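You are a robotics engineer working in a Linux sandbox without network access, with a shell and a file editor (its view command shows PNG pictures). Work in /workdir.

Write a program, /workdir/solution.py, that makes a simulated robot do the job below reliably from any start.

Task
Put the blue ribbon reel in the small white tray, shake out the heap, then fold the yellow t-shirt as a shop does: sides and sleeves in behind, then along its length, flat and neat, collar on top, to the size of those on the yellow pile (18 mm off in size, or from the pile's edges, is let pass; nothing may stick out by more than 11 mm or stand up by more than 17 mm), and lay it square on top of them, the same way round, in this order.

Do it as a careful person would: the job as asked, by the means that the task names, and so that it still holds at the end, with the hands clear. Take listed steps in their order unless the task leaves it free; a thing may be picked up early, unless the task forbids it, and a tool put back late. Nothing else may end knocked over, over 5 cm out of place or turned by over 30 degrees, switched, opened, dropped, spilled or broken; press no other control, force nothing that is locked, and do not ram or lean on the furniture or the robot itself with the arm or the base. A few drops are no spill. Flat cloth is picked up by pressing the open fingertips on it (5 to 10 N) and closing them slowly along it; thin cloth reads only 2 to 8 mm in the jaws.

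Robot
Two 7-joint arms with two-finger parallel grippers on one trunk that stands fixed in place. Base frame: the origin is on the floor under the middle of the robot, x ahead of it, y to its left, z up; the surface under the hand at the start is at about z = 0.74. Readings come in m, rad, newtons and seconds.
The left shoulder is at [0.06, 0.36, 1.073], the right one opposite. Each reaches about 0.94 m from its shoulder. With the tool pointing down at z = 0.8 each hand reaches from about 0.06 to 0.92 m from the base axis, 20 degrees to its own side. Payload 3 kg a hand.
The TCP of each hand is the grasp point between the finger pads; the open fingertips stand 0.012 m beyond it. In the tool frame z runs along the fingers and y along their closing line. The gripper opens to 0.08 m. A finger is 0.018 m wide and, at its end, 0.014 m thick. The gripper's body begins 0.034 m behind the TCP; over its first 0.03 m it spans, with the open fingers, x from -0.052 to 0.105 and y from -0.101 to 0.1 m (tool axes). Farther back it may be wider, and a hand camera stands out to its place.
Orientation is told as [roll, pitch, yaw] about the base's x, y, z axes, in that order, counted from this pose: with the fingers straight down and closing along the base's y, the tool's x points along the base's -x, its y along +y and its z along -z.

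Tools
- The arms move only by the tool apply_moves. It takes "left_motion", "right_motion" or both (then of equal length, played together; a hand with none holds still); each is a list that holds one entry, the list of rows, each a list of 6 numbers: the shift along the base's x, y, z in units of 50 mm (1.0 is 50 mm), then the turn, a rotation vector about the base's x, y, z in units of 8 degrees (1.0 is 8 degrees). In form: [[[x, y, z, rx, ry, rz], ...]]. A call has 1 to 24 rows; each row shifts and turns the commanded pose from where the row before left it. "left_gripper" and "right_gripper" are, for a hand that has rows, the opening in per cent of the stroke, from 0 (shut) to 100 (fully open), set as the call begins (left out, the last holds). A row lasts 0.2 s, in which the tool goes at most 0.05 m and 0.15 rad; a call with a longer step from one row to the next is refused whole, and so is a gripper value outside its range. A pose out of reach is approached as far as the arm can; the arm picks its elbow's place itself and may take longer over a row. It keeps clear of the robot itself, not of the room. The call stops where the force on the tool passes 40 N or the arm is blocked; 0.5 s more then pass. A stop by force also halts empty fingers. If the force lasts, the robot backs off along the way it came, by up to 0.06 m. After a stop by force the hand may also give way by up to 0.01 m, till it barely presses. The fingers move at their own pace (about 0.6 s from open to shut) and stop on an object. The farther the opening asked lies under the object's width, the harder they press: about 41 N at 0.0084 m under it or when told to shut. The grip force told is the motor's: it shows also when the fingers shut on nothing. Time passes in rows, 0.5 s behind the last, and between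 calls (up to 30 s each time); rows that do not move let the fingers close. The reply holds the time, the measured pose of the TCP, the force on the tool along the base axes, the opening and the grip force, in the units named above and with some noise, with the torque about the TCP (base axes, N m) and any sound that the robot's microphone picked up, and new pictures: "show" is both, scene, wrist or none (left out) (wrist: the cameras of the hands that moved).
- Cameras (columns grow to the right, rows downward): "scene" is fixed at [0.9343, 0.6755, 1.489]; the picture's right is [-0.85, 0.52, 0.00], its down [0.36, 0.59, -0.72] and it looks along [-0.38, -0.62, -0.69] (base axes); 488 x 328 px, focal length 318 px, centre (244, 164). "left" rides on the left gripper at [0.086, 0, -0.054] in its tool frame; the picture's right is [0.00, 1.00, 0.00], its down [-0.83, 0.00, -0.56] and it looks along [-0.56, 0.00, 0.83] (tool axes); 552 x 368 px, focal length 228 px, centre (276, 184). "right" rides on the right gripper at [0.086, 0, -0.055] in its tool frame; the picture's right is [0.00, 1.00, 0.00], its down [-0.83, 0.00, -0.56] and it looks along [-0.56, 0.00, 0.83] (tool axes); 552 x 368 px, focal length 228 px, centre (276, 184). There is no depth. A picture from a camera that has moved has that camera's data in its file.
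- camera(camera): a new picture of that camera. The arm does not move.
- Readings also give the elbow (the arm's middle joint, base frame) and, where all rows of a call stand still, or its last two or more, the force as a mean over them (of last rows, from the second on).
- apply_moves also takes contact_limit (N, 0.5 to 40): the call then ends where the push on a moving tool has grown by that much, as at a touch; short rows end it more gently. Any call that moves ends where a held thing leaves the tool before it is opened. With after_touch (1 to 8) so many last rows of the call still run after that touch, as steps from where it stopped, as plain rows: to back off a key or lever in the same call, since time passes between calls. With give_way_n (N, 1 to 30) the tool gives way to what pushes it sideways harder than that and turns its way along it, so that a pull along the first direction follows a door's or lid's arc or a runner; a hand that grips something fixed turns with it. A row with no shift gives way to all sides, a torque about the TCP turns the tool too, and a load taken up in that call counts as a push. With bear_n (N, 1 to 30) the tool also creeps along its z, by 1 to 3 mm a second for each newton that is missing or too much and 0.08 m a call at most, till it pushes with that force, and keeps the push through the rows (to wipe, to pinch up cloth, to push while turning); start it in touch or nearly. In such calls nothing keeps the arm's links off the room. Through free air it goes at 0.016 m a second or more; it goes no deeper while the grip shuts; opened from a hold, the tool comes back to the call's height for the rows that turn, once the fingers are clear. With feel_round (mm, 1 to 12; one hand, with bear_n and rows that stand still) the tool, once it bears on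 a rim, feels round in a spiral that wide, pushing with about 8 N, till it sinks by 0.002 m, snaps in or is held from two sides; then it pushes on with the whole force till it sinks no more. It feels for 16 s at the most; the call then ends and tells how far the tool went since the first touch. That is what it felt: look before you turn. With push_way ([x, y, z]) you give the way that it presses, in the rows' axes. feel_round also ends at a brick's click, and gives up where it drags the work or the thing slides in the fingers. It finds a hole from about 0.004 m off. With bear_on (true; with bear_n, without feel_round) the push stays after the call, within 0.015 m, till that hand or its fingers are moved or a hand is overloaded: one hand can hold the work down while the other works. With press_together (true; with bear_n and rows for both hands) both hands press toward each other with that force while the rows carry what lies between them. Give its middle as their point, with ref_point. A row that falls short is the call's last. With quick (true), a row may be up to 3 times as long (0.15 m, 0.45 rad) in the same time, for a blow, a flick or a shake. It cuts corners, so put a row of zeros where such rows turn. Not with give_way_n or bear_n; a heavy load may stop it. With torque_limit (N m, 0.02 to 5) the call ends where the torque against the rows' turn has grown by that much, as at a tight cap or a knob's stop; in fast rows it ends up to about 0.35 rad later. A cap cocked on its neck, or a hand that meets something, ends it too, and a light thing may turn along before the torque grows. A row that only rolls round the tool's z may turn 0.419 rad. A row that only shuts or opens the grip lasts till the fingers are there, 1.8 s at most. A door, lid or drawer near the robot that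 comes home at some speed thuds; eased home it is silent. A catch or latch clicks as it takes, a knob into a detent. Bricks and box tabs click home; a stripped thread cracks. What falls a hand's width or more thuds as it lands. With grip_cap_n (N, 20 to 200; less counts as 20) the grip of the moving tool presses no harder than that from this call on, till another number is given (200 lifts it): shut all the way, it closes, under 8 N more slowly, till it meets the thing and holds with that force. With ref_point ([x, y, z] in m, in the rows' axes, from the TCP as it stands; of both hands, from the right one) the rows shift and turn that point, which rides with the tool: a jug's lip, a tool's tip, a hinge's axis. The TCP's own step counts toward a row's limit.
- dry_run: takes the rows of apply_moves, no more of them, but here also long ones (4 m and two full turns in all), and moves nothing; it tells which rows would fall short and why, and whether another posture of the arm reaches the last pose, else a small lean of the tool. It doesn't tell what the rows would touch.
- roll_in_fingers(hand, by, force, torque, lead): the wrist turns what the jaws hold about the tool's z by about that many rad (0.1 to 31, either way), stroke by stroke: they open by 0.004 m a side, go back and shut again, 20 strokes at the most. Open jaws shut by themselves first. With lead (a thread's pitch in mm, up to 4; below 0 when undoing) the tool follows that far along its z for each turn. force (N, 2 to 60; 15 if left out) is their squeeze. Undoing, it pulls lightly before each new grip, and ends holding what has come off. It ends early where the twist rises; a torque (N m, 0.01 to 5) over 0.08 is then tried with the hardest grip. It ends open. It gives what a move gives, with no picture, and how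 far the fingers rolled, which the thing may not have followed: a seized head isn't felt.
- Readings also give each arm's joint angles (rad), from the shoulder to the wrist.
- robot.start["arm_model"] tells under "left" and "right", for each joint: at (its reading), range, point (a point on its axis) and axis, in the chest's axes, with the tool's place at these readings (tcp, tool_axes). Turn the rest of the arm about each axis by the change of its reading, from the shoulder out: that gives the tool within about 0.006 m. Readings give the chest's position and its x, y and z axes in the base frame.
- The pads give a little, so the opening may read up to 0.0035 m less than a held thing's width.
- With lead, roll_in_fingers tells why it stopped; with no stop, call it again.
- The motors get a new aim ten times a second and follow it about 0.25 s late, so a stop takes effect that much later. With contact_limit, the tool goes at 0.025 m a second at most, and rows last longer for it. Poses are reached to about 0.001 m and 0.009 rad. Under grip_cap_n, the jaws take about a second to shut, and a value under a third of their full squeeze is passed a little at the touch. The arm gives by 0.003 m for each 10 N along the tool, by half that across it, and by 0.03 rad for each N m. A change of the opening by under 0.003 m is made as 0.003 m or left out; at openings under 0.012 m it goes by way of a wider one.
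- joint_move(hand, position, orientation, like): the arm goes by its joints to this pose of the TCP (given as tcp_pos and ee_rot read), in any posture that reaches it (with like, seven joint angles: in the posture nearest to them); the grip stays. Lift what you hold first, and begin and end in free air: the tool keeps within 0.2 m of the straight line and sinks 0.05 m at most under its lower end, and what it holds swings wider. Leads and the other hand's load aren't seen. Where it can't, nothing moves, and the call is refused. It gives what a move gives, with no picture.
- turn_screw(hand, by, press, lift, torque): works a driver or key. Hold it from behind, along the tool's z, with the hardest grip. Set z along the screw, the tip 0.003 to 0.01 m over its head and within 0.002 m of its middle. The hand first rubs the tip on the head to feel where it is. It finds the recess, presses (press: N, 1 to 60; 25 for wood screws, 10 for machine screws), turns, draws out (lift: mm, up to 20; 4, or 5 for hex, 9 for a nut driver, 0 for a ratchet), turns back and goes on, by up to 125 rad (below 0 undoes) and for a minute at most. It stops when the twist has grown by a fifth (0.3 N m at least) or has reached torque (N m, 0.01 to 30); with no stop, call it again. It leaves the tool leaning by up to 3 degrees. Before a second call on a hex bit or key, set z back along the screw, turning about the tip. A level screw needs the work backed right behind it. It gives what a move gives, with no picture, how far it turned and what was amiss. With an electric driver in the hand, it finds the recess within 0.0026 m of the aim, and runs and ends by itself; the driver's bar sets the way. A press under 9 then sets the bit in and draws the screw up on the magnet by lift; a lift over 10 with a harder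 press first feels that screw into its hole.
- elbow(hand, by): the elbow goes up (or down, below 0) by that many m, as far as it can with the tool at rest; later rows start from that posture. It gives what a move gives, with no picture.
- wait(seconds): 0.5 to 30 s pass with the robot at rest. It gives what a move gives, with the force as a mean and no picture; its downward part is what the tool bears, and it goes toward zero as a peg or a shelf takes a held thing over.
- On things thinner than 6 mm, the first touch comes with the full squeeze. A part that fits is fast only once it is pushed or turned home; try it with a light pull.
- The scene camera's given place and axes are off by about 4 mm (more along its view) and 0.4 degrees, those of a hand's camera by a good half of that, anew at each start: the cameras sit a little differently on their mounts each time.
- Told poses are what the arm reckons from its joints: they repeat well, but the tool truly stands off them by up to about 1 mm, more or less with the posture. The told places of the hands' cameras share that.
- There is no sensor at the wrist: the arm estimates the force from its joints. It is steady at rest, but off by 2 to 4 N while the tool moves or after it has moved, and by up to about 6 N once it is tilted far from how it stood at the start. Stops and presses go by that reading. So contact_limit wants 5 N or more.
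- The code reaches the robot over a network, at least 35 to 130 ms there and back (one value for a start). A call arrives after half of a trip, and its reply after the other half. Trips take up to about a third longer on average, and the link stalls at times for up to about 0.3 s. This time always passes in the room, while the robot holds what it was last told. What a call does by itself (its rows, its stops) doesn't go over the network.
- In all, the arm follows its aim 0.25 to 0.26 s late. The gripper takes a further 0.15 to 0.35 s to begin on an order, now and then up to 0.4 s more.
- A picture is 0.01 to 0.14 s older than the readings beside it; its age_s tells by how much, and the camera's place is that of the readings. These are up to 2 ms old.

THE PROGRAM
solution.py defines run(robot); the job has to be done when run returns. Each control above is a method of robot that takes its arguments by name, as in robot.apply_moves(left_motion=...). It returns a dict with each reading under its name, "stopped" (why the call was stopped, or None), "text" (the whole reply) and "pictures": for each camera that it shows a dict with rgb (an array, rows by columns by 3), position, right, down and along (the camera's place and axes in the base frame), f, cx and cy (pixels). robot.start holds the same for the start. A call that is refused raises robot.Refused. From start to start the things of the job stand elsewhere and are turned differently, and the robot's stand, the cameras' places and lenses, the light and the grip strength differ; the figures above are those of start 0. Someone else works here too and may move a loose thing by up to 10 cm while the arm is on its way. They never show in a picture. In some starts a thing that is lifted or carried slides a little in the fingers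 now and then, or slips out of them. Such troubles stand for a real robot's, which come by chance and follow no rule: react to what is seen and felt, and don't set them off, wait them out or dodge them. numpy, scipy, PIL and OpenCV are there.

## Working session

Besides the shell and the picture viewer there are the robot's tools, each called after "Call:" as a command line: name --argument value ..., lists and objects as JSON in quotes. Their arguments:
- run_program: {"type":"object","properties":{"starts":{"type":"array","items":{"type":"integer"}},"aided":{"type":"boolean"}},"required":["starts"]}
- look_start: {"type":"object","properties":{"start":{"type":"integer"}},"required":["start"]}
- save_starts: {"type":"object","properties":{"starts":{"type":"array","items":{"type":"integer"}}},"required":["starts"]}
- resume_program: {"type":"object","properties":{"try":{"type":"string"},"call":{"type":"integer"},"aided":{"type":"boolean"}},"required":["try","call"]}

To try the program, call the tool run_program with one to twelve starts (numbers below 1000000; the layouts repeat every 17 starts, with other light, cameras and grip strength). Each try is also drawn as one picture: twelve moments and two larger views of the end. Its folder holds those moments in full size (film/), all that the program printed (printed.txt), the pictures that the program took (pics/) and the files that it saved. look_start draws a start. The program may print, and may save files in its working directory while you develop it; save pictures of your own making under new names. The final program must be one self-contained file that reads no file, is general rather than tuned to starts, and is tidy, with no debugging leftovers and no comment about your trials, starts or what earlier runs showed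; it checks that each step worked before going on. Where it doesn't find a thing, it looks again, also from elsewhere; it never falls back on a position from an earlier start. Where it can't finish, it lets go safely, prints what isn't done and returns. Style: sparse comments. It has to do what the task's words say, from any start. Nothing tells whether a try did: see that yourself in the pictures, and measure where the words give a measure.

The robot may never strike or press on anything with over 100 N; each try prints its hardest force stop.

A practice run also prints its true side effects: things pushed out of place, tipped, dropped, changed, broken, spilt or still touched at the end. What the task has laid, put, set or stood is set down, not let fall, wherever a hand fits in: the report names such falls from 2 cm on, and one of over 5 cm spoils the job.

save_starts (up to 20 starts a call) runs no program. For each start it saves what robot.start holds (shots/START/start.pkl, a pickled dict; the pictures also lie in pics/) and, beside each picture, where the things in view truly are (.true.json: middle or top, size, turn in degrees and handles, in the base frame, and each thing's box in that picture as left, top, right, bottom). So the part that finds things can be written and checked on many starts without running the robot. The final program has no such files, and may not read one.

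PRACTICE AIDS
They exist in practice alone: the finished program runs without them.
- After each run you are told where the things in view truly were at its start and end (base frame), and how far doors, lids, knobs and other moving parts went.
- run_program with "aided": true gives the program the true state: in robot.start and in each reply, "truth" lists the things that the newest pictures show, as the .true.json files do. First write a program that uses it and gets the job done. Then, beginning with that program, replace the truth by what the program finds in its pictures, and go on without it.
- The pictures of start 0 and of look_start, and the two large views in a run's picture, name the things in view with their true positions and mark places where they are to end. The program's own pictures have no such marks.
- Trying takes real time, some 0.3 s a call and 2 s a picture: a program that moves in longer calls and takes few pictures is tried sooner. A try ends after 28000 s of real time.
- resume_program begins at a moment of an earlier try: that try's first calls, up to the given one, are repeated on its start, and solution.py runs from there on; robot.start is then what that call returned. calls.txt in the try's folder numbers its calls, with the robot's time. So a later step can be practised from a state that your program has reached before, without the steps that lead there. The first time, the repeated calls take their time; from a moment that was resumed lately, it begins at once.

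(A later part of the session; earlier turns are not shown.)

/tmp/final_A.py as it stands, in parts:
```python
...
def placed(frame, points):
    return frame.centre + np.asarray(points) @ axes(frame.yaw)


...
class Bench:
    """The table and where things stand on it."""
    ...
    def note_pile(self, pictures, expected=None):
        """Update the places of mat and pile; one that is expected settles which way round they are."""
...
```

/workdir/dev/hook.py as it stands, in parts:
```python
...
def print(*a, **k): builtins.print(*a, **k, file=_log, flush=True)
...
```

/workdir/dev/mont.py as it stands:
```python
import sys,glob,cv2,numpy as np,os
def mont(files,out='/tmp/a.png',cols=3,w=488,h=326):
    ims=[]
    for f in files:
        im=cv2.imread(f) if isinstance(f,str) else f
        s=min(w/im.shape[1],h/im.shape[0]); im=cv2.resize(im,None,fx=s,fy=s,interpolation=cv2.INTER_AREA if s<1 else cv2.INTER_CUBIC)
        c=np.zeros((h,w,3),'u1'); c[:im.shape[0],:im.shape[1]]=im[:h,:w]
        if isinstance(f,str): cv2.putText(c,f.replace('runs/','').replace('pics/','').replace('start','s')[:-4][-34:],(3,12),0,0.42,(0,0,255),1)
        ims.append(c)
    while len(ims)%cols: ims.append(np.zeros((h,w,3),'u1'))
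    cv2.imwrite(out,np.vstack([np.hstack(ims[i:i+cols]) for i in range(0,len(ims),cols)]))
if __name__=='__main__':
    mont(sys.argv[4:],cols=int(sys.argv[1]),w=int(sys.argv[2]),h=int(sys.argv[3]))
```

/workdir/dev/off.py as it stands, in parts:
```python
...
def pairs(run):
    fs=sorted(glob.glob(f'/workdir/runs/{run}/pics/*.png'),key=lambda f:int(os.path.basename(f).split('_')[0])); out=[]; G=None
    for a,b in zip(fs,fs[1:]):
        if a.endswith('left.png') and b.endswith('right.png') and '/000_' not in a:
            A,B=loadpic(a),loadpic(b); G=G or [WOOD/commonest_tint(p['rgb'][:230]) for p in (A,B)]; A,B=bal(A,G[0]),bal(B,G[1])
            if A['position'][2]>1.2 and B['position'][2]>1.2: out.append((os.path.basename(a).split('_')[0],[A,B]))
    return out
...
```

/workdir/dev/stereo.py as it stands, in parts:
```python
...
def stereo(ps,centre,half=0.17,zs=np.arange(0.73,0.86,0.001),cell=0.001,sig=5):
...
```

View /tmp/a.png

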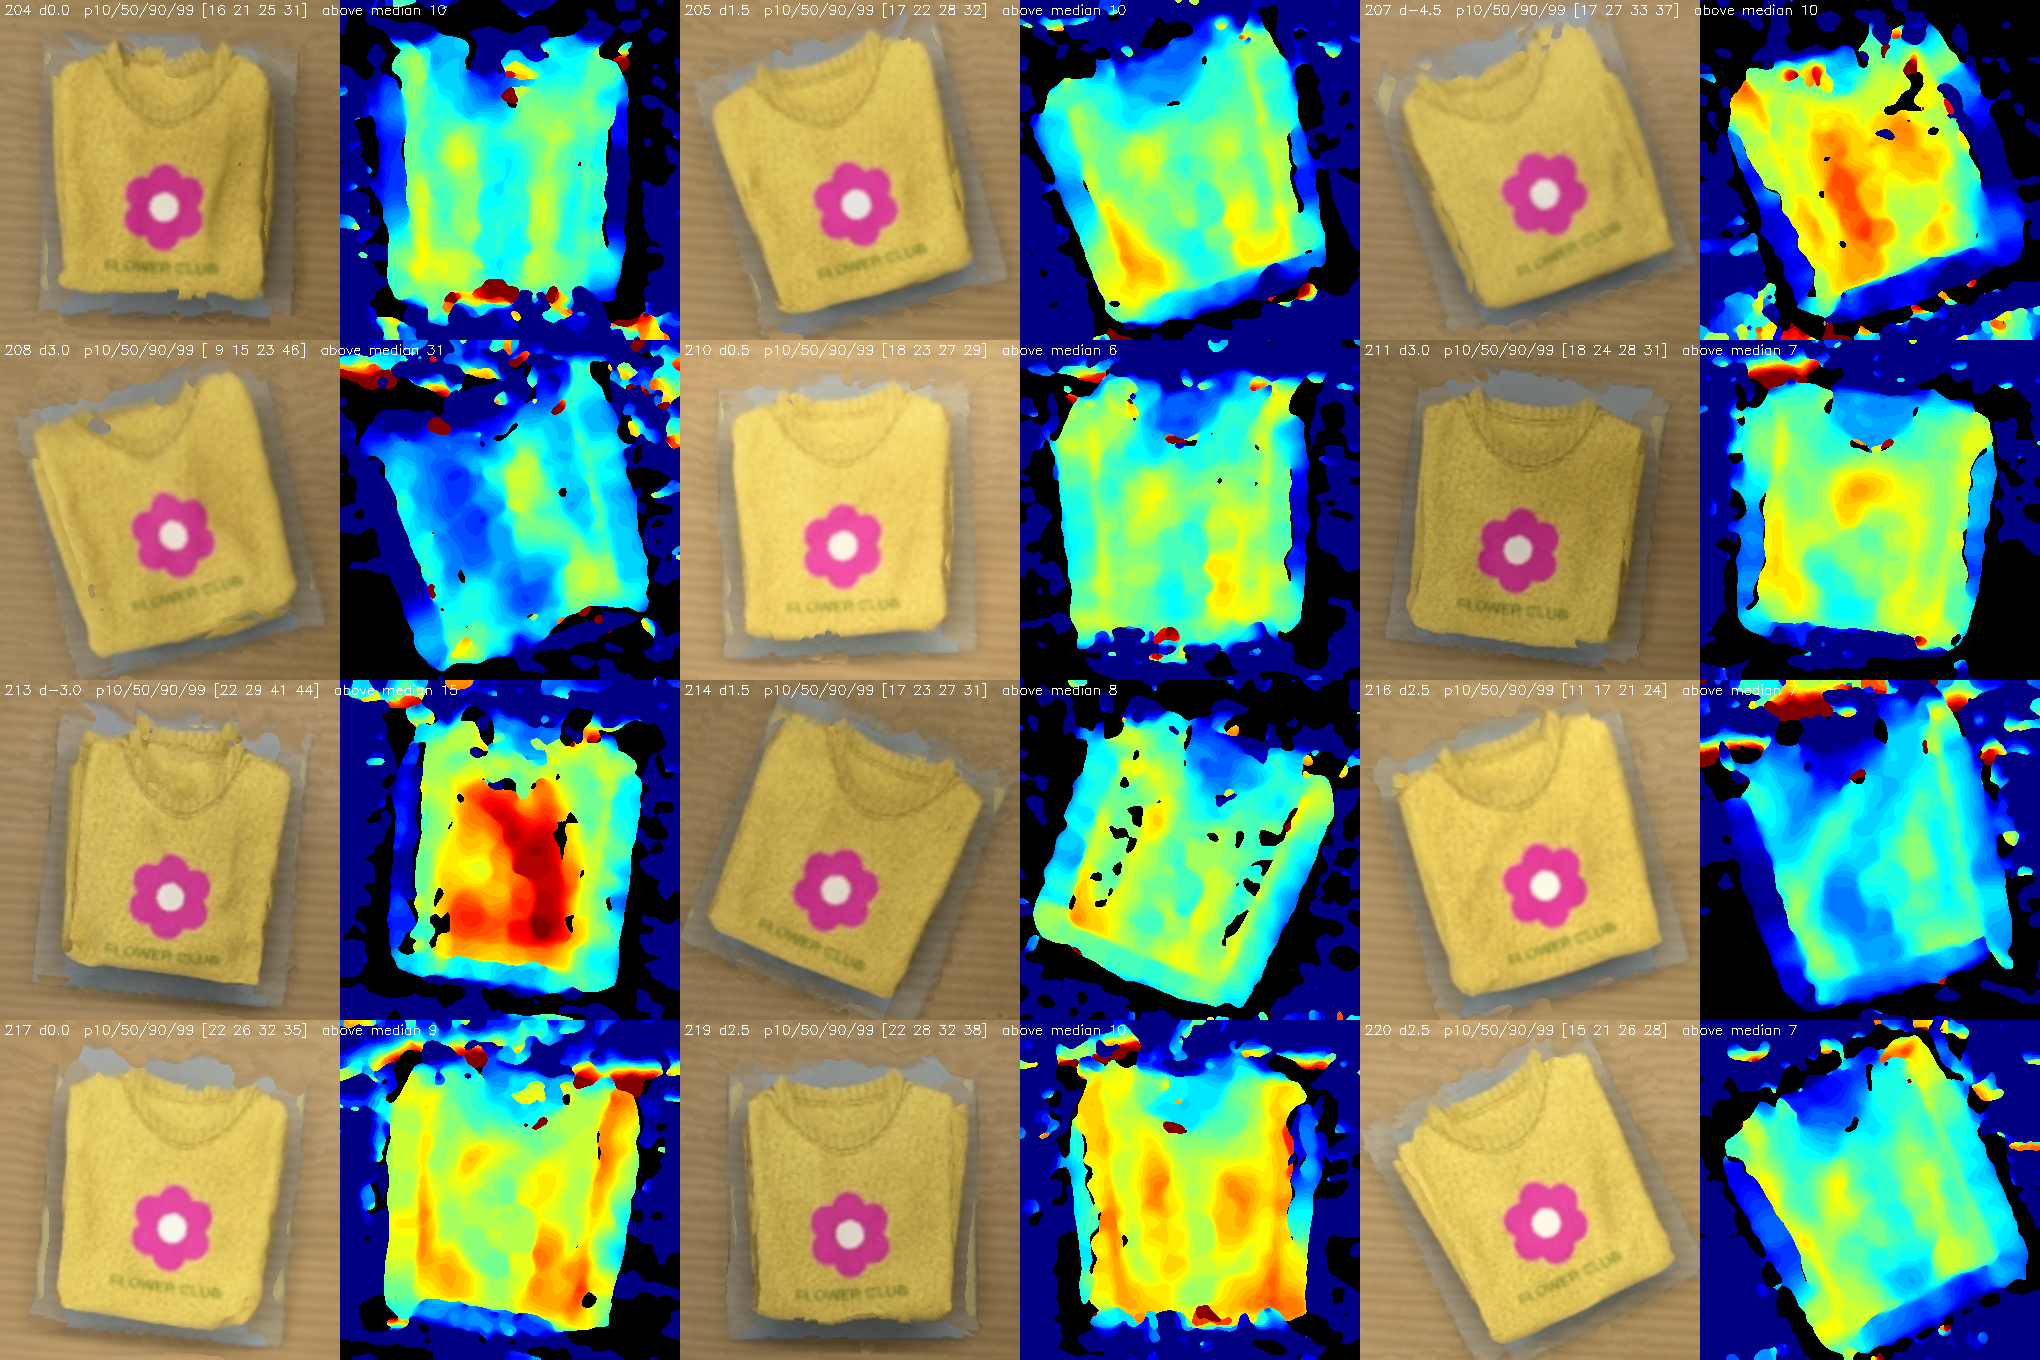

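```bash
cd /workdir; cat > /tmp/h3.py <<'E'
exec(open('/workdir/dev/off.py').read())
import stereo as ST
from multiprocessing import Pool
cv2.setNumThreads(1)
def heights(ps,zs):
    b=Bench(None); b.note_pile(ps)
    c=np.array(placed(b.mat,np.zeros(2))).ravel()[:2]
    ps=[dict(p,rgb=p['rgb'].clip(0,255).astype('u1')) for p in ps]
    base=ps[1]['position']-ps[0]['position']; base/=np.linalg.norm(base)
    across=np.cross(base,[0,0,1]); across/=np.linalg.norm(across)
    def moved(d,t):
        R=cv2.Rodrigues(np.array([0.,0.,t]))[0]; o=np.r_[c,0]; p=ps[1]
        return [ps[0],dict(p,position=R@(p['position']-o)+o+across*d,right=R@p['right'],down=R@p['down'],along=R@p['along'])]
    def score(d,t): return ST.stereo(moved(d,t),c,half=0.1,zs=zs[::2],cell=0.0015,sig=4)[3].mean()
    d=max(np.arange(-0.008,0.0081,0.001),key=lambda d:score(d,0))
    t=max(np.arange(-0.016,0.0161,0.004),key=lambda t:score(d,t))
    d=max(d+np.arange(-0.001,0.0011,0.0005),key=lambda d:score(d,t))
    X,Y,H,q,rgb=ST.stereo(moved(d,t),c,zs=zs)
    l=np.log(rgb.astype('f4')+4); warm=l[...,1]-l[...,2]; green=l[...,1]-l[...,0]
    m=(np.minimum(warm+2*green,warm-0.2)>0.21)|((warm<0.3)&(green<-0.3))
    m=cv2.morphologyEx(m.astype('u1'),cv2.MORPH_CLOSE,np.ones((15,15)))
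    m=(cv2.erode(m,np.ones((31,31)))>0)&(q>0.6)
    return c,np.percentile(H[m]*1000,[10,50,99]),ps[0]['position'],m.sum()
def one(s):
    P=pairs(f'060_start{s}')
    a=heights(P[0][1],np.arange(0.76,0.82,0.001)); b=heights(P[-1][1],np.arange(0.78,0.86,0.001))
    return '%d pile %s n%d  final %s  over pile: median %.0f top %.0f | shift %s cam %s'%(s,a[1].round(),a[3],b[1].round(),b[1][1]-a[1][1],b[1][2]-a[1][1],((b[0]-a[0])*1000).round(),((b[2]-a[2])*1000).round())
with Pool(4) as P:
    for t in P.map(one,(204,205,207,208,210,211,213,214,216,217,219,220)): print(t)
E
python3 /tmp/h3.py; python3 -c "
from PIL import Image
for s in (213,208): print(Image.open(f'/workdir/runs/060_start{s}/film.png').size)
"; ls runs/060_start213/film
```

```text
204 pile [777. 782. 788.] n26265  final [805. 810. 817.]  over pile: median 28 top 35 | shift [-4. -2.] cam [ 74. -55.   2.]
205 pile [780. 785. 801.] n25465  final [807. 811. 821.]  over pile: median 26 top 36 | shift [-4. -2.] cam [133. -87.  -1.]
207 pile [776. 780. 788.] n24561  final [812. 817. 826.]  over pile: median 37 top 46 | shift [-5.  4.] cam [  16. -325.   -0.]
208 pile [772. 778. 805.] n25690  final [798. 804. 815.]  over pile: median 26 top 37 | shift [-2. -3.] cam [ 79. -36.   0.]
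210 pile [779. 785. 803.] n22488  final [807. 812. 818.]  over pile: median 27 top 33 | shift [-4. -1.] cam [ 85. 104.   0.]
211 pile [780. 785. 791.] n24589  final [808. 813. 820.]  over pile: median 28 top 35 | shift [-5. -1.] cam [136. -36.  -2.]
213 pile [782. 787. 801.] n26562  final [811. 819. 833.]  over pile: median 32 top 46 | shift [-0. 10.] cam [ 13. -15.   0.]
214 pile [778. 784. 809.] n22369  final [807. 812. 820.]  over pile: median 28 top 36 | shift [-2. -5.] cam [169. -93.   1.]
216 pile [773. 778. 797.] n26050  final [801. 806. 813.]  over pile: median 28 top 35 | shift [3. 8.] cam [162. -26.   0.]
217 pile [780. 785. 817.] n25306  final [811. 815. 824.]  over pile: median 30 top 39 | shift [-6. -1.] cam [97. 76.  1.]
219 pile [783. 788. 796.] n25410  final [812. 817. 825.]  over pile: median 29 top 37 | shift [-2.  8.] cam [ 128. -271.   -1.]
220 pile [778. 783. 791.] n24191  final [805. 810. 817.]  over pile: median 27 top 34 | shift [-5.  1.] cam [ 151. -124.    1.]
(1280, 1000)
(1280, 1000)
00_0s.png
01_26s.png
02_43s.png
03_77s.png
04_103s.png
05_122s.png
06_155s.png
07_189s.png
08_240s.png
09_304s.png
10_361s.png
11_443s.png
```

View /workdir/runs/060_start213/film.png

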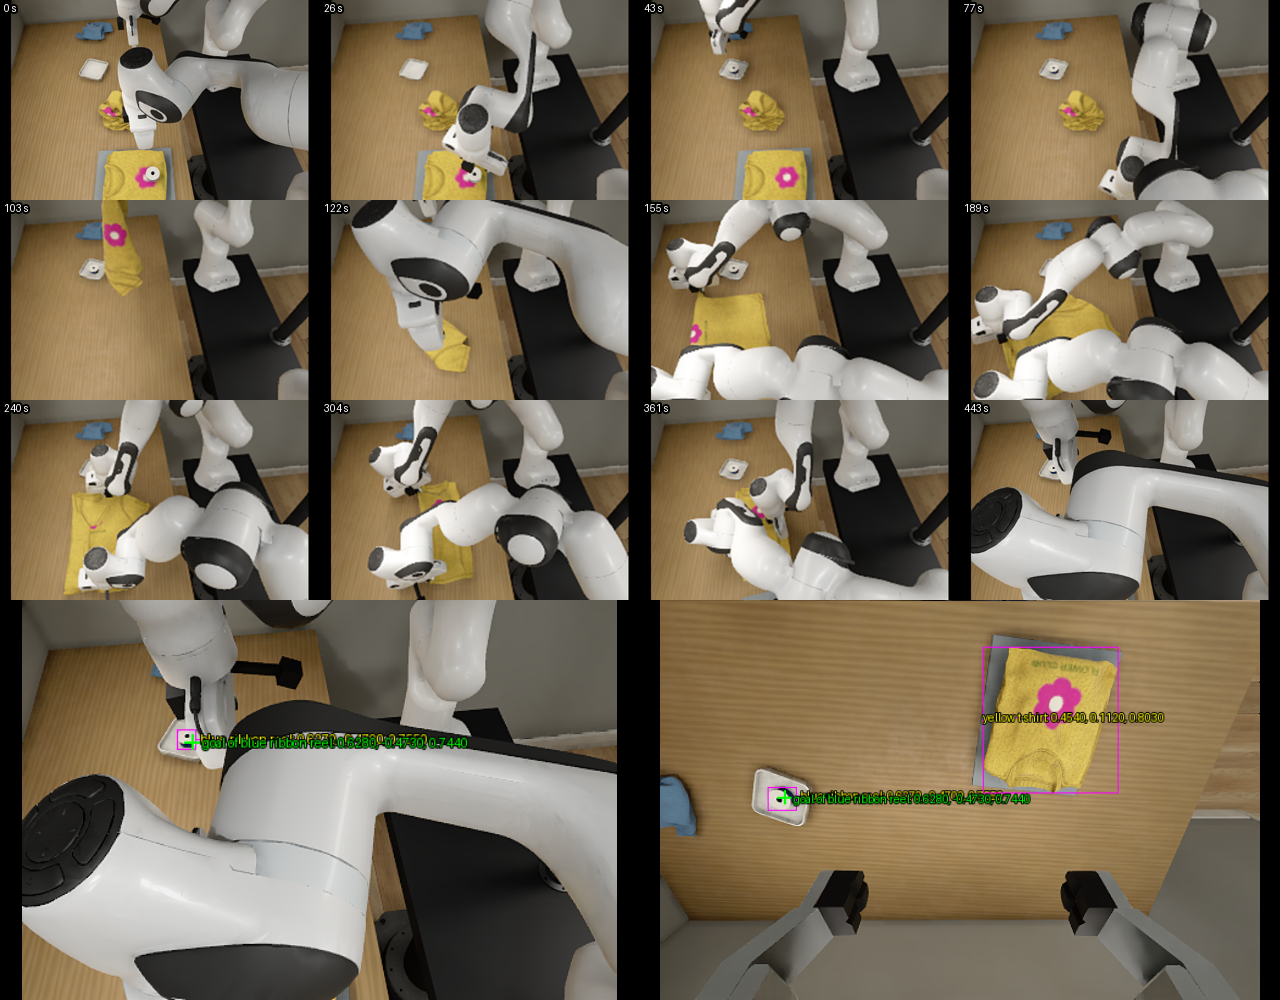

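```bash
cd /workdir; wc -l src/*.py; cat dev/build.sh; grep -n "^def \|^class \|    def " src/*.py | cut -c1-150
```

```text
  321 src/a_motion.py
  206 src/b_vision.py
  157 src/c_cloth.py
  355 src/d_bench.py
  430 src/e_shirt.py
   30 src/f_run.py
 1499 total
#!/bin/sh
cd /workdir; cat src/*.py dev/hook.py dev/trace.py "$@" > solution.py; python3 -m py_compile solution.py && rm -rf __pycache__
src/a_motion.py:24:class Trouble(Exception):
src/a_motion.py:28:def other(hand):
src/a_motion.py:32:def hand_on(side):
src/a_motion.py:36:def heading(degrees):
src/a_motion.py:40:def bearing(vector):
src/a_motion.py:44:def length(vectors):
src/a_motion.py:48:def unit(vector):
src/a_motion.py:52:def wrap(degrees, period=360):
src/a_motion.py:56:def at(point, z):
src/a_motion.py:60:def turned(yaw=0.0, lean=0.0, towards=None):
src/a_motion.py:66:def from_shoulder(hand, point):
src/a_motion.py:70:def posture(hand, point, rotation):
src/a_motion.py:80:def elbow_angle(span):
src/a_motion.py:84:def strain(hand, point, rotation):
src/a_motion.py:90:def bulk(hand, points, rotations):
src/a_motion.py:108:def room_between(first, second):
src/a_motion.py:113:def tandem(tips, yaws, sideways, before=None):
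src/a_motion.py:131:def level(hand, point, yaw, best=0, least=-34, most=18):
src/a_motion.py:138:def stage_of(hand, point, rotation):
src/a_motion.py:147:def rotation_of(stages):
src/a_motion.py:151:def headroom(balls, near):
src/a_motion.py:156:def eased(hand, stage, near):
src/a_motion.py:168:def rows_between(stages):
src/a_motion.py:173:def lifted(poses, z):
src/a_motion.py:177:def commonest_tint(rgb):
src/a_motion.py:186:class Arms:
src/a_motion.py:189:    def __init__(self, robot):
src/a_motion.py:195:    def position(self, hand):
src/a_motion.py:198:    def rotation(self, hand):
src/a_motion.py:201:    def gap(self, hand):
src/a_motion.py:204:    def holding(self, hands):
src/a_motion.py:207:    def command(self, control, **arguments):
src/a_motion.py:213:    def picture(self, hand):
src/a_motion.py:220:    def play(self, rows, grip=None, **options):
src/a_motion.py:229:    def track(self, stations, step):
src/a_motion.py:248:    def move(self, *stations, grip=None, step=0.047):
src/a_motion.py:261:    def carry(self, *stations, step=0.047):
src/a_motion.py:266:    def shifted(self, shift, hands=HANDS):
src/a_motion.py:269:    def grip(self, hands, opening, rows=4, **options):
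src/a_motion.py:272:    def rise(self, hands, z, grip=None):
src/a_motion.py:277:    def raise_elbows(self):
src/a_motion.py:284:    def reset(self, hand):
src/a_motion.py:292:    def pinch(self, poses, opening, clear=0.011, force=7):
src/a_motion.py:294:        def above(height):
src/a_motion.py:306:    def take(self, poses, opening, clear=0.011):
src/a_motion.py:316:    def shake(self, hands, times=2):
src/b_vision.py:17:def cells(points):
src/b_vision.py:22:def places(columns_rows):
src/b_vision.py:26:def disc(radius):
src/b_vision.py:31:def grown(mask, by):
src/b_vision.py:36:def painted(polygon):
src/b_vision.py:42:def axes(yaw):
src/b_vision.py:46:def corners(box, margin=0.0):
src/b_vision.py:50:def outlines(mask, least=0.0):
src/b_vision.py:57:def bounds(points, yaw):
src/b_vision.py:63:def enclosing(points, near_yaw=0.0):
src/b_vision.py:69:def local(frame, points):
src/b_vision.py:73:def placed(frame, points):
src/b_vision.py:77:def distance_to(box, points):
src/b_vision.py:81:def along(polygon, step):
src/b_vision.py:92:def settle(edge, line, centre, yaw):
src/b_vision.py:111:class Map:
src/b_vision.py:114:    def __init__(self, picture, z, held=False):
src/b_vision.py:134:def agreed(maps, test):
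src/b_vision.py:140:def find_pile(picture):
src/b_vision.py:163:def find_edge(maps, axis, span, stretch):
src/b_vision.py:184:def find_reel(picture, z, region):
src/b_vision.py:197:def find_tray(picture, region, held=False):
src/c_cloth.py:22:def area(mask):
src/c_cloth.py:26:def covered(mask, points):
src/c_cloth.py:31:def sharpness(mask, points):
src/c_cloth.py:37:def sleeve_tips(mask):
src/c_cloth.py:50:def inside_tip(mask, point):
src/c_cloth.py:56:def inside_edge(mask, point, outward):
src/c_cloth.py:66:def farthest(line, direction):
src/c_cloth.py:70:def folded(side):
src/c_cloth.py:77:def settled_lie(mask, shape, centre, yaw):
src/c_cloth.py:83:def fit_shirt(mask, shape=SHIRT):
src/c_cloth.py:101:def shows_print(flower, lie):
src/c_cloth.py:105:def find_grasp(mask, lie, mark, side):
src/c_cloth.py:121:def edge_line(mask, frame, side, stretch=(-0.2, 0.17)):
src/c_cloth.py:131:def find_strip(mask, yaw):
src/c_cloth.py:145:def packet_errors(pictures, pile, strip):
src/d_bench.py:3:class Bench:
src/d_bench.py:6:    def __init__(self, arms):
src/d_bench.py:10:    def views(self, y, spread=0.2, x=None):
src/d_bench.py:29:    def park(self, hand):
src/d_bench.py:33:    def top(self, margin=0.0):
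src/d_bench.py:38:    def note_pile(self, pictures, expected=None):
src/d_bench.py:49:    def survey(self):
src/d_bench.py:62:    def look_at_pile(self, expected):
src/d_bench.py:70:    def look_for_tray(self, pictures):
src/d_bench.py:81:    def shirt_in(self, pictures):
src/d_bench.py:95:    def look_at_shirt(self, y, spread=0.2, x=None):
src/d_bench.py:104:    def hidden(self, points, normals):
src/d_bench.py:109:    def crowding(self, points):
src/d_bench.py:116:class Reel:
src/d_bench.py:119:    def __init__(self, bench):
src/d_bench.py:122:    def seen_in(self, picture, region):
src/d_bench.py:130:    def in_tray(self, picture):
src/d_bench.py:134:    def over(self, point, lean, height):
src/d_bench.py:138:    def pick(self, reel, lean):
src/d_bench.py:153:    def held(self):
src/d_bench.py:156:    def check_grip(self):
src/d_bench.py:160:    def set_down(self, point, lean):
src/d_bench.py:167:    def put(self, lean):
src/d_bench.py:181:    def put_back(self, point, lean):
src/d_bench.py:187:    def move_to_tray(self):
src/d_bench.py:216:class Mat:
src/d_bench.py:226:    def __init__(self, bench, side):
src/d_bench.py:245:    def clear_of_tray(self, mat, way=(-1, 0)):
src/d_bench.py:251:    def cage(self, mat, corner, out=0.0, up=0.0):
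src/d_bench.py:261:    def way(self, start, goal):
src/d_bench.py:274:    def slide(self, goal, corner):
src/d_bench.py:281:    def stands_at(self, goal, shift, turn):
src/d_bench.py:284:    def bring(self, goal, corner, shift, turn):
src/d_bench.py:297:    def routes(self, end):
src/d_bench.py:307:    def effort(self, route):
src/d_bench.py:312:    def room(self, points, route):
src/d_bench.py:321:    def route_past(self, heap):
src/d_bench.py:326:    def free_spot(self):
src/d_bench.py:336:    def bother(self, heap):
src/d_bench.py:342:    def bring_aside(self, route):
src/d_bench.py:346:    def bring_to(self, strip):
src/d_bench.py:352:    def bring_home(self):
src/e_shirt.py:18:def bar(middle, width, angle=0.0, lean=0.0, towards=0.0):
src/e_shirt.py:24:def apart(station, by):
src/e_shirt.py:28:class Shirt:
src/e_shirt.py:29:    def __init__(self, bench, mat):
src/e_shirt.py:37:    def hoist(self, hand):
src/e_shirt.py:47:    def lift(self, hand, point, opening, clear):
src/e_shirt.py:52:    def lift_by_tip(self, mask):
src/e_shirt.py:69:    def set_down(self, hand, spot):
src/e_shirt.py:74:    def trail(self, hand):
src/e_shirt.py:83:    def pair_poses(self, left, right):
src/e_shirt.py:106:    def take(self, poses, opening=45):
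src/e_shirt.py:110:    def span(self):
src/e_shirt.py:114:    def hang(self, top, most, angle=0.0):
src/e_shirt.py:130:    def lay(self, first, end, width, drop, angle=0.0, lean=0):
src/e_shirt.py:138:    def stroke_off(self, way):
src/e_shirt.py:146:    def spread(self, poses, most, drop, slant=0):
src/e_shirt.py:160:    def start_afresh(self, mask):
src/e_shirt.py:165:    def spread_by_tips(self, mask, laid):
src/e_shirt.py:184:    def best_hold(self, grasps, face_up):
src/e_shirt.py:204:    def fold_near_side(self, poses, most):
src/e_shirt.py:214:    def look_closely(self):
src/e_shirt.py:218:    def fold_far_side(self):
src/e_shirt.py:241:    def work_on(self, mask, flower):
src/e_shirt.py:271:    def let_go(self):
src/e_shirt.py:285:    def make_room(self, mask):
src/e_shirt.py:299:    def shake_out_and_fold_sides(self):
src/e_shirt.py:312:    def across(self, middle, strip, sideways, before=None, raised=0.0):
src/e_shirt.py:319:    def take_middle(self, strip):
src/e_shirt.py:337:    def length_fold(self, strip, pile, first):
src/e_shirt.py:351:    def pat(self, hand, pile):
src/e_shirt.py:361:    def release(self, onward):
src/e_shirt.py:371:    def fold_onto_pile(self, strip):
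src/e_shirt.py:392:    def check_packet(self, strip, slack):
src/e_shirt.py:400:    def take_back(self):
src/e_shirt.py:419:    def fold_and_stack(self, heap):
src/f_run.py:3:def attempt(step, undone):
src/f_run.py:12:def fold_shirt(bench):
src/f_run.py:25:def run(robot):
```

```bash
cd /workdir; cat $(ls src/*.py | tail -1)
```

```text
def attempt(step, undone):
    try:
        step()
        return True
    except Trouble as trouble:
        print(f"Not done: {undone} ({trouble}).")
        return False


def fold_shirt(bench):
    heap, _ = bench.look_at_shirt(0.1, 0.25)
    mat = min(Mat(bench, 1), Mat(bench, -1), key=lambda mat: mat.bother(heap))
    shirt = Shirt(bench, mat)
    try:
        shirt.fold_and_stack(heap)
    except Trouble:
        shirt.let_go()
        raise
    finally:
        attempt(mat.bring_home, "the pile is not back in its place")


def run(robot):
    arms = Arms(robot)
    bench = Bench(arms)
    if attempt(Reel(bench).move_to_tray, "the reel is not in the tray, and the shirt is not folded"):
        attempt(lambda: fold_shirt(bench), "the shirt does not lie folded on the pile")
    attempt(lambda: arms.rise(HANDS, 1.0), "the hands are not clear")
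```

```bash
cd /workdir; cat src/e_shirt.py
```

```text
# Pairs of marks to hang the shirt by (the second on the same or the other side), how far it then hangs down,
# at what slant it is laid so that the next hold is within reach, and how much less neatly it lies afterwards.
OPENING_HOLDS = (("corner", "corner", -1, 0.46, 20, 0.0),
                 ("cuff", "corner", 1, 0.44, 0, 0.6),
                 ("cuff", "cuff", -1, 0.38, 0, 0.7))
TURNING_HOLDS = (("shoulder", "hem", 1, 0.37, 0, 0.0),
                 ("shoulder", "corner", 1, 0.39, 0, 0.1))
# The first pinch in the strip's middle draws it askew; the second makes up for that, by the side of the collar.
SKEW = {1: 0.0035, -1: 0.0}
FACES = {True: "face up", False: "face down"}
LINE_DROP = 0.37
STRETCH = 0.012
PACKET_LIMITS = np.array([0.014, 0.017, 0.015, 0.027, 0.025])


def bar(middle, width, angle=0.0, lean=0.0, towards=0.0):
    """Both hands side by side, their cameras outwards."""
    return {hand: (middle + at(heading(angle + 90), 0) * SIDE[hand] * width / 2,
                   turned(angle - 90 * SIDE[hand], lean, towards)) for hand in HANDS}


def apart(station, by):
    return {hand: (point + [0, by * SIDE[hand], 0], rotation) for hand, (point, rotation) in station.items()}


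class Shirt:
    def __init__(self, bench, mat):
        self.bench, self.arms, self.mat = bench, bench.arms, mat
        self.side, self.zone = mat.side, mat.zone
        self.laid = None
        self.opened = False
        self.rounds = 0
        self.misses = []

    def hoist(self, hand):
        """Raise the shirt with one hand and shake it; returns that hand."""
        arms, bench = self.arms, self.bench
        point = arms.position(hand)
        top = np.array([bench.near + 0.2, min(point[1], bench.left - 0.15), 1.38])
        way = (at(point, max(point[2], TABLE + 0.16)), at(top, max(point[2], 1.15)), top)
        arms.carry(*[{hand: (place, turned(-20 * SIDE[hand]))} for place in way])
        arms.shake([hand], 3)
        return hand

    def lift(self, hand, point, opening, clear):
        self.bench.park(other(hand))
        self.arms.take({hand: level(hand, point + TIP * UP, bearing(from_shoulder(hand, point)))}, opening, clear)
        return self.hoist(hand)

    def lift_by_tip(self, mask):
        bench = self.bench
        line, normals = along(outlines(mask)[0], 0.003)
        merit = sharpness(mask, line) - 20 * bench.crowding(line) - 1.5 * bench.hidden(line, normals)
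        for tip in sleeve_tips(mask):
            merit += 0.3 * (length(line - tip) < 0.04)
        for spot in self.misses:
            merit -= 0.5 * (length(line - spot) < 0.05)
        tips = np.column_stack([line, np.full(len(line), TABLE)])
        scores = {hand: merit - 6 * np.maximum(strain(hand, tips, turned()) - 1, 0) + 0.15 * SIDE[hand] * self.side
                  for hand in HANDS}
        hand = max(HANDS, key=lambda hand: scores[hand].max())
        self.misses.append(inside_tip(mask, line[np.argmax(scores[hand])]))
        self.lift(hand, at(self.misses[-1], TABLE), 70 if area(mask) < 0.07 else 50, 0.011)
        self.misses.clear()
        return hand

    def set_down(self, hand, spot):
        self.arms.carry({hand: (at(spot, 1.36), turned(-20 * SIDE[hand]))})
        self.arms.move({hand: (at(spot, TABLE + 0.07), turned(-20 * SIDE[hand]))})
        self.arms.grip([hand], 70)

    def trail(self, hand):
        """Lay the shirt, hanging from one hand, out in a line."""
        near, side = self.bench.near, SIDE[hand]
        first = np.array([max(near + 0.04, 0.32), self.zone - 0.24 * side, 1.33])
        last = np.array([min(near + 0.44, 0.74), self.zone + 0.22 * side, TABLE + 0.035])
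        self.arms.carry({hand: (first, turned(-38 * side))})
        self.arms.carry({hand: (last, None)}, step=0.035)
        self.arms.grip([hand], 70)

    def pair_poses(self, left, right):
        """Poses that pinch two spots, across the line between them if the arms have room, and how awkward they are."""
        angle = wrap(bearing(left - right) - 90)
        twists, leans = np.array(list(product(range(-60, 61, 20), (0, 18)))).T
        poses, costs, low, high = [], [], [], []
        for hand, spot in zip(HANDS, (left, right)):
            point, yaws = at(spot, TABLE + TIP), angle - 90 * SIDE[hand] + twists
            rotations = Rotation.concatenate([level(hand, point, *choice)[1] for choice in zip(yaws, leans)])
            above = np.array([eased(hand, stage_of(hand, point + 0.12 * turn.apply(UP), turn), self.bench.near)
                              for turn in rotations])
            poses.append((point, rotations))
            low.append(bulk(hand, np.tile(point, (len(yaws), 1)), rotations))
            high.append(bulk(hand, above[:, :3], rotation_of(above)))
            costs.append(40 * np.maximum(strain(hand, point, rotations) - 1, 0) + 40 * self.bench.crowding(spot)
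                         + 0.3 * np.maximum(np.abs(yaws + 40 * SIDE[hand]) - 158, 0)
                         + np.abs(twists) / 35 + leans / 100)
        room = np.minimum(room_between(*low), room_between(*high))
        cost = np.add.outer(*costs) + 100 * np.maximum(0.025 - room, 0)
        best = np.unravel_index(cost.argmin(), cost.shape)
        awkward = (cost[best] + abs(angle) / 500 + 0.3 * max(abs(angle) - 108, 0)
                   + 50 * max(0.23 - length(left - right), 0))
        return {hand: (point, rotations[index]) for hand, (point, rotations), index in zip(HANDS, poses, best)}, awkward

    def take(self, poses, opening=45):
        self.arms.move(apart(lifted(poses, 0.96), 0.04), grip=opening)
        self.arms.take(poses, opening)

    def span(self):
        left, right = self.arms.position("left"), self.arms.position("right")
        return (left + right) / 2, length(left - right), wrap(bearing(left - right) - 90)

    def hang(self, top, most, angle=0.0):
        """Lift the shirt by both hands, draw it taut and shake it out; returns the hands' spacing."""
        middle, width, first = self.span()
        self.arms.carry(self.arms.shifted(0.09 * UP),
                        *[bar(at(middle + (top - middle) * part, TABLE + (top[2] - TABLE) * up), width,
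                              first + (angle - first) * part) for part, up in ((0.4, 0.55), (0.7, 0.8), (1, 1))])
        if most > width + 0.015:
            count = int(np.ceil((most - width) / 0.02))
            hand = hand_on(-np.sign(top[1]))
            row = np.r_[heading(angle + 90) * SIDE[hand] * (most - width) / count, 0, 0, 0, 0]
            taut = self.arms.play({hand: [row] * count}, contact_limit=7)
            width = self.span()[1] - (0.015 if taut else 0)
            self.arms.carry(bar(top, width, angle))
        self.arms.shake(HANDS)
        return width

    def lay(self, first, end, width, drop, angle=0.0, lean=0):
        """Draw the hanging shirt down onto the table, on the way from the first point to the end."""
        top, way = TABLE + drop + 0.025, unit(end - first)
        self.arms.carry(*[bar(at(first, top), width, angle)] * 5, step=0.04)
        self.arms.carry(bar(at(first + (end - first) * 0.6, top - 0.67 * (top - 0.785)), width, angle),
                        bar(at(end - 0.04 * way, TABLE + 0.045), width, angle, lean / 2, bearing(-way)),
                        bar(at(end, TABLE + 0.03), width, angle, lean, bearing(-way)), step=0.035)

    def stroke_off(self, way):
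        """Let go of a fold, stroking it outwards."""
        arms = self.arms
        arms.grip(HANDS, 30)
        upright = {hand: (arms.position(hand) + at(way * 0.02, 0.11), turned(-90 * SIDE[hand])) for hand in HANDS}
        with suppress(Trouble):
            arms.move(arms.shifted(at(way * 0.04, 0)), arms.shifted(at(way * 0.045, 0.035)), upright, step=0.03)

    def spread(self, poses, most, drop, slant=0):
        """One round of shaking out: take two points, let the shirt hang and lay it out afresh."""
        arms, angle = self.arms, -slant * self.side
        way = heading(angle)
        self.take(poses, 50)
        start = np.array([max(self.bench.near + 0.04, 0.34), self.zone - 0.07 * way[1]])
        width = self.hang(at(start + max(0.03, 0.4 - start[0]) * way, TABLE + drop + 0.07), most, angle)
        end = start + drop * way
        aside = abs(end[1]) + 0.36 - width / 2
        end -= way * max(end[0] - min(0.83, 0.06 + np.sqrt(0.86 ** 2 - aside ** 2)), 0)
        self.lay(end - min(drop + 0.04, (end[0] - 0.27) / way[0]) * way, end, width, drop, angle)
        arms.grip(HANDS, 55)
        arms.move(arms.shifted(at(0.015 * way, 0.05)), arms.shifted(at(0.015 * way, 0.11)))

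    def start_afresh(self, mask):
        self.rounds = 0
        self.trail(self.lift_by_tip(mask))
        self.laid = "in a line"

    def spread_by_tips(self, mask, laid):
        """Take the ends of a line of cloth; the next time, the end that hung lowest and the tip that trails it."""
        line = outlines(mask)[0][::3]
        spans = cdist(line, line)
        if laid in HANDS:
            tips = farthest(line, [-1, 0.35 * SIDE[laid]]), farthest(line, [0.8, SIDE[laid]])
        elif laid == "in a line" and spans.max() > 0.42:
            tips = sorted(line[list(np.unravel_index(spans.argmax(), spans.shape))], key=lambda tip: tip[0])
        else:
            return self.start_afresh(mask)
        near, far = (inside_tip(mask, tip) for tip in tips)
        choices = {"left": self.pair_poses(near, far), "right": self.pair_poses(far, near)}
        hand = min(choices, key=lambda hand: choices[hand][1])
        if choices[hand][1] > 3.5:
            return self.start_afresh(mask)
        self.spread(choices[hand][0], 0.62, 0.44)
        self.laid = None if laid in HANDS else hand
        return None

    def best_hold(self, grasps, face_up):
        """The hold that best leads on to a shirt lying face up with its collar to the chosen side."""
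        choices = []
        for first, second, same, drop, slant, untidy in OPENING_HOLDS + TURNING_HOLDS * self.opened:
            for side in (1, -1):
                pair = grasps[first, side], grasps[second, side * same]
                for left, right in (pair, pair[::-1]):
                    across = unit(left.own - right.own)
                    turns_over = (left.own + right.own) @ [across[1], -across[0]] < 0
                    collar = across[0] * self.side
                    if collar < -0.7:
                        continue
                    rounds = 1.3 if collar < 0.7 else float(face_up == turns_over)
                    poses, awkward = self.pair_poses(left.spot, right.spot)
                    doubt = left.doubt + right.doubt
                    outcome = FACES[face_up != turns_over] if first == "shoulder" else None
                    choices.append((rounds + untidy + awkward + 3 * doubt, doubt + awkward / 4, outcome,
                                    (poses, length(left.own - right.own), drop, slant)))
        return min(choices, key=lambda choice: choice[0])[1:]

    def fold_near_side(self, poses, most):
        """Lift the shirt by the line of the fold, so that the side hangs behind it, and lay it on that side."""
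        angle = -self.mat.SLANT * self.side
        way = heading(angle)
        end = self.mat.folding_place - FOLDS.mean() * way - [0, 0.01 * self.side]
        self.take(poses)
        width = self.hang(at(end + 0.16 * way, TABLE + LINE_DROP + 0.06), most, angle)
        self.lay(end + min(LINE_DROP + 0.04, 0.86 - end[0]) * way, end, width + STRETCH, LINE_DROP, angle, 22)
        self.stroke_off(-way)

    def look_closely(self):
        x, y = self.mat.folding_place
        return self.bench.look_at_shirt(y, 0.17, x + 0.03)

    def fold_far_side(self):
        """Tuck the far side under in the same way; returns the strip."""
        near = self.side
        mask, flower = self.look_closely()
        lie = fit_shirt(mask, folded(near))
        if not shows_print(flower, lie):
            raise Trouble("the shirt does not lie face up")
        edge, stray = edge_line(mask, lie, near)
        offsets = near * np.polyval(edge, ENDS)
        if lie.overlap < 0.89 or stray > 0.012 or np.abs(offsets - WIDTHS / 2).max() > 0.018:
            raise Trouble("the first side is not folded neatly")
        spots = [inside_edge(mask, placed(lie, [end, near * fold]), np.sign(end) * heading(lie.yaw))
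                 for end, fold in zip(ENDS, offsets - WIDTHS)]
        self.take(self.pair_poses(*sorted(spots, key=lambda spot: -spot[1]))[0])
        middle, width, angle = self.span()
        inward = -heading(angle)
        path = ((0.01, 0.05, 0), (0.08, 0.135, 0), (0.15, 0.175, 0), (0.19, 0.175, 0), (0.19, 0.175, 0),
                (0.17, 0.15, 0), (0.10, 0.09, 6), (0.04, 0.045, 15), (0.005, 0.031, 22))
        self.arms.carry(*[bar(at(middle[:2] + inward * way, TABLE + up), width + STRETCH, angle, lean, angle + 180)
                          for way, up, lean in path], step=0.028)
        self.stroke_off(-inward)
        return find_strip(self.look_closely()[0], lie.yaw)

    def work_on(self, mask, flower):
        """Take the next step with the shirt as it lies; returns the strip once both sides are folded."""
        laid, self.laid = self.laid, None
        self.rounds += 1
        if self.rounds > 8:
            return self.start_afresh(mask)
        lie = fit_shirt(mask)
        if area(mask) < 0.085 or (lie.match < 0.38 and lie.overlap < 0.65):
            return self.spread_by_tips(mask, laid)
        self.opened = bool(self.opened or lie.overlap > (0.84 if self.rounds < 6 else 0.72))
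        grasps = {(mark, side): find_grasp(mask, lie, mark, side) for mark in MARKS for side in (1, -1)}
        face_up = shows_print(flower, lie) or (laid == "face up" and lie.overlap < 0.86)
        line = grasps["shoulder", self.side], grasps["hem", self.side]
        poses, awkward = self.pair_poses(*[grasp.spot for grasp in line[::self.side]])
        clear = self.opened and max(grasp.doubt for grasp in line) < 0.3 and awkward < 1 and lie.overlap > 0.68
        width = length(line[0].own - line[1].own)
        # Only a shirt that last hung by its side has a hem smooth enough for folding.
        if clear and face_up and laid in FACES.values():
            self.fold_near_side(poses, width)
            return self.fold_far_side()
        if clear and not face_up:
            outcome, hold = "face up", (poses, width, LINE_DROP)
        else:
            doubt, outcome, hold = self.best_hold(grasps, face_up)
            if doubt > 1.1 and lie.overlap < 0.75:
                return self.spread_by_tips(mask, laid)
        self.spread(*hold)
        self.laid = outcome
        return None

    def let_go(self):
        """Lay down whatever a hand still holds, and open both."""
        arms = self.arms
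        holders = [hand for hand in HANDS if arms.holding([hand]) and arms.position(hand)[2] > TABLE + 0.15]
        try:
            if len(holders) == 1:
                self.bench.park(other(holders[0]))
                self.trail(self.hoist(holders[0]))
            elif holders:
                arms.move({hand: (at(arms.position(hand), TABLE + 0.1), None) for hand in HANDS})
        except Trouble as trouble:
            print("Letting go where the hands are:", trouble)
        arms.grip(HANDS, 70)

    def make_room(self, mask):
        """Clear the table for spreading the shirt."""
        for _ in range(8):
            route = self.mat.route_past(mask)
            if route:
                return self.mat.bring_aside(route)
            try:
                self.set_down(self.lift_by_tip(mask), self.mat.free_spot()[0])
            except Trouble as trouble:
                print("Trying the heap again:", trouble)
                self.arms.grip(HANDS, 70)
            mask, _ = self.bench.look_at_shirt(0, 0.25)
        raise Trouble("the heap could not be moved")

    def shake_out_and_fold_sides(self):
        for _ in range(26):
            mask, flower = self.bench.look_at_shirt(self.zone)
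            try:
                strip = self.work_on(mask, flower)
                if strip:
                    return strip
            except Trouble as trouble:
                print("Shaking the shirt out again:", trouble)
                self.rounds += 1
                self.let_go()
        raise Trouble("the shirt would not lie flat")

    def across(self, middle, strip, sideways, before=None, raised=0.0):
        """Both hands on a line across the strip, at its edges, one behind the other."""
        far, near, outward = hand_on(-self.side), hand_on(self.side), strip.yaw - 90 * self.side
        offset = (strip.size[1] / 2 - 0.005) * heading(outward)
        tips = {far: middle + at(offset, raised), near: middle - at(offset, 0)}
        return tandem(tips, {far: outward + 180, near: outward}, {far: sideways[0], near: sideways[1]}, before)

    def take_middle(self, strip):
        """Pinch both edges of the strip, the far one first, which then leans out of the way; returns the poses."""
        arms, far, near = self.arms, hand_on(-self.side), hand_on(self.side)
        outward = strip.yaw - 90 * self.side
        edge = strip.centre + (strip.size[1] / 2 - 0.005) * heading(outward)
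        first = {far: level(far, at(edge, TABLE + TIP), outward + 180, 10)}
        station = self.across(at(strip.centre, TABLE), strip, (24, 0), raised=0.022)
        second = {near: (station[near][0] - at(SKEW[self.side] * heading(strip.yaw), 0), station[near][1])}
        for hand in (near, far):
            arms.reset(hand)
        arms.move(apart(lifted(first | second, 1.0), 0.16), grip=55)
        arms.raise_elbows()
        arms.take(first, 55, clear=0.016)
        arms.carry({far: station[far]}, step=0.02)
        arms.move(apart(lifted(second, 0.9), 0.13), lifted(second, 0.87))
        arms.take(second, 55, clear=0.016)
        return station

    def length_fold(self, strip, pile, first):
        """From the strip's middle low over the hem half, which rolls under, until the fold lies on the pile's."""
        end = placed(pile, [0.018 - PILE_SIZE[0] / 2, 0])
        run, turn = length(end - strip.centre), wrap(pile.yaw - strip.yaw)
        path = ((0, 0.038, 24), (0, 0.075, 24), (0.05, 0.085, 24), (0.18, 0.085, 20),
                (0.32, 0.095, 16), (run - 0.13, 0.095, 16), (run - 0.06, 0.09, 16), (run, 0.08, 16))
        stations = [first]
        for way, height, sideways in path:
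            part = np.clip((way - 0.05) / 0.2, 0, 1)
            point = (1 - part) * placed(strip, [-way, 0]) + part * (end + heading(pile.yaw) * (run - way))
            stations.append(self.across(at(point, TABLE + height), strip._replace(yaw=strip.yaw + turn * part),
                                        [sideways] * 2, stations[-1]))
        return stations[1:]

    def pat(self, hand, pile):
        """Press the fold and the rolled sides flat."""
        spots = ((-0.072, 0), (-0.072, 1), (0.05, 1), (0.05, -1), (-0.072, -1))
        stations = []
        for forward, side in spots:
            point, rotation = level(hand, at(placed(pile, [forward, 0.081 * side]), PILE_TOP + 0.011 + TIP),
                                    pile.yaw + 90 * self.side)
            stations += [{hand: (point + up * UP, rotation)} for up in (0.04, 0.04, 0, 0, 0, 0.04)]
        self.arms.move(*stations, grip=55)

    def release(self, onward):
        """Open both hands on the strip and take them out of each other's way, the far one higher."""
        arms = self.arms
        arms.grip(HANDS, 40)
        arms.play({hand: [np.r_[onward / 2, 0.0025, 0, 0, 0]] * 2 for hand in HANDS})
        clear = {hand: (arms.position(hand) + (0.09 - 0.03 * SIDE[hand] * self.side) * UP, None) for hand in HANDS}
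        with suppress(Trouble):
            arms.move(clear, step=0.03)
        arms.move(apart(clear, 0.14))

    def fold_onto_pile(self, strip):
        """Fold the strip along its length, the hem half under, and draw it onto the pile."""
        for _ in range(3):
            self.mat.bring_to(strip)
            try:
                station = self.take_middle(strip)
                break
            except Trouble as trouble:
                print("Taking the strip again:", trouble)
                self.release(np.zeros(2))
                strip = find_strip(self.look_closely()[0], strip.yaw)
        else:
            raise Trouble("the strip could not be taken")
        pile = self.bench.pile
        try:
            self.arms.carry(*self.length_fold(strip, pile, station), step=0.028)
        finally:
            self.release(-0.035 * heading(pile.yaw))
        self.bench.park(hand_on(self.side))
        self.pat(hand_on(-self.side), pile)

    def check_packet(self, strip, slack):
        bench = self.bench
        mat, pile = bench.mat, bench.pile
        pictures = bench.look_at_pile(mat)
        pile = pile._replace(centre=pile.centre + bench.mat.centre - mat.centre)
        if bench.shirt_in(pictures) or np.any(packet_errors(pictures, pile, strip) > PACKET_LIMITS + slack):
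            raise Trouble("the shirt does not lie square on the pile")

    def take_back(self):
        """Lift the shirt from wherever it has got to, put it on the table and move the mat aside."""
        bench = self.bench
        for forward in (0, -0.05, 0.04, -0.08):
            pictures = bench.views(0, 0.25)
            bench.note_pile(pictures, bench.mat)
            loose = bench.shirt_in(pictures)
            try:
                if loose and bench.crowding(outlines(grown(loose[0], -0.004))[0]).min() == 0:
                    hand = self.lift_by_tip(loose[0])
                else:
                    hand = self.lift(hand_on(-self.side), at(placed(bench.pile, [forward, 0]), PILE_TOP), 45, 0.032)
                self.set_down(hand, np.array([bench.near + 0.25, self.zone]))
                return self.mat.bring(self.mat.aside, self.mat.corner, 0.02, 6)
            except Trouble as trouble:
                print("Taking the shirt back again:", trouble)
                self.let_go()
        raise Trouble("the shirt could not be taken back")

    def fold_and_stack(self, heap):
        self.make_room(heap)
        for tries in range(5):
            strip = self.shake_out_and_fold_sides()
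            try:
                self.fold_onto_pile(strip)
                return self.check_packet(strip, 0.0015 * tries)
            except Trouble as trouble:
                if tries == 4:
                    raise
                print("Folding the shirt again:", trouble)
            self.take_back()
```

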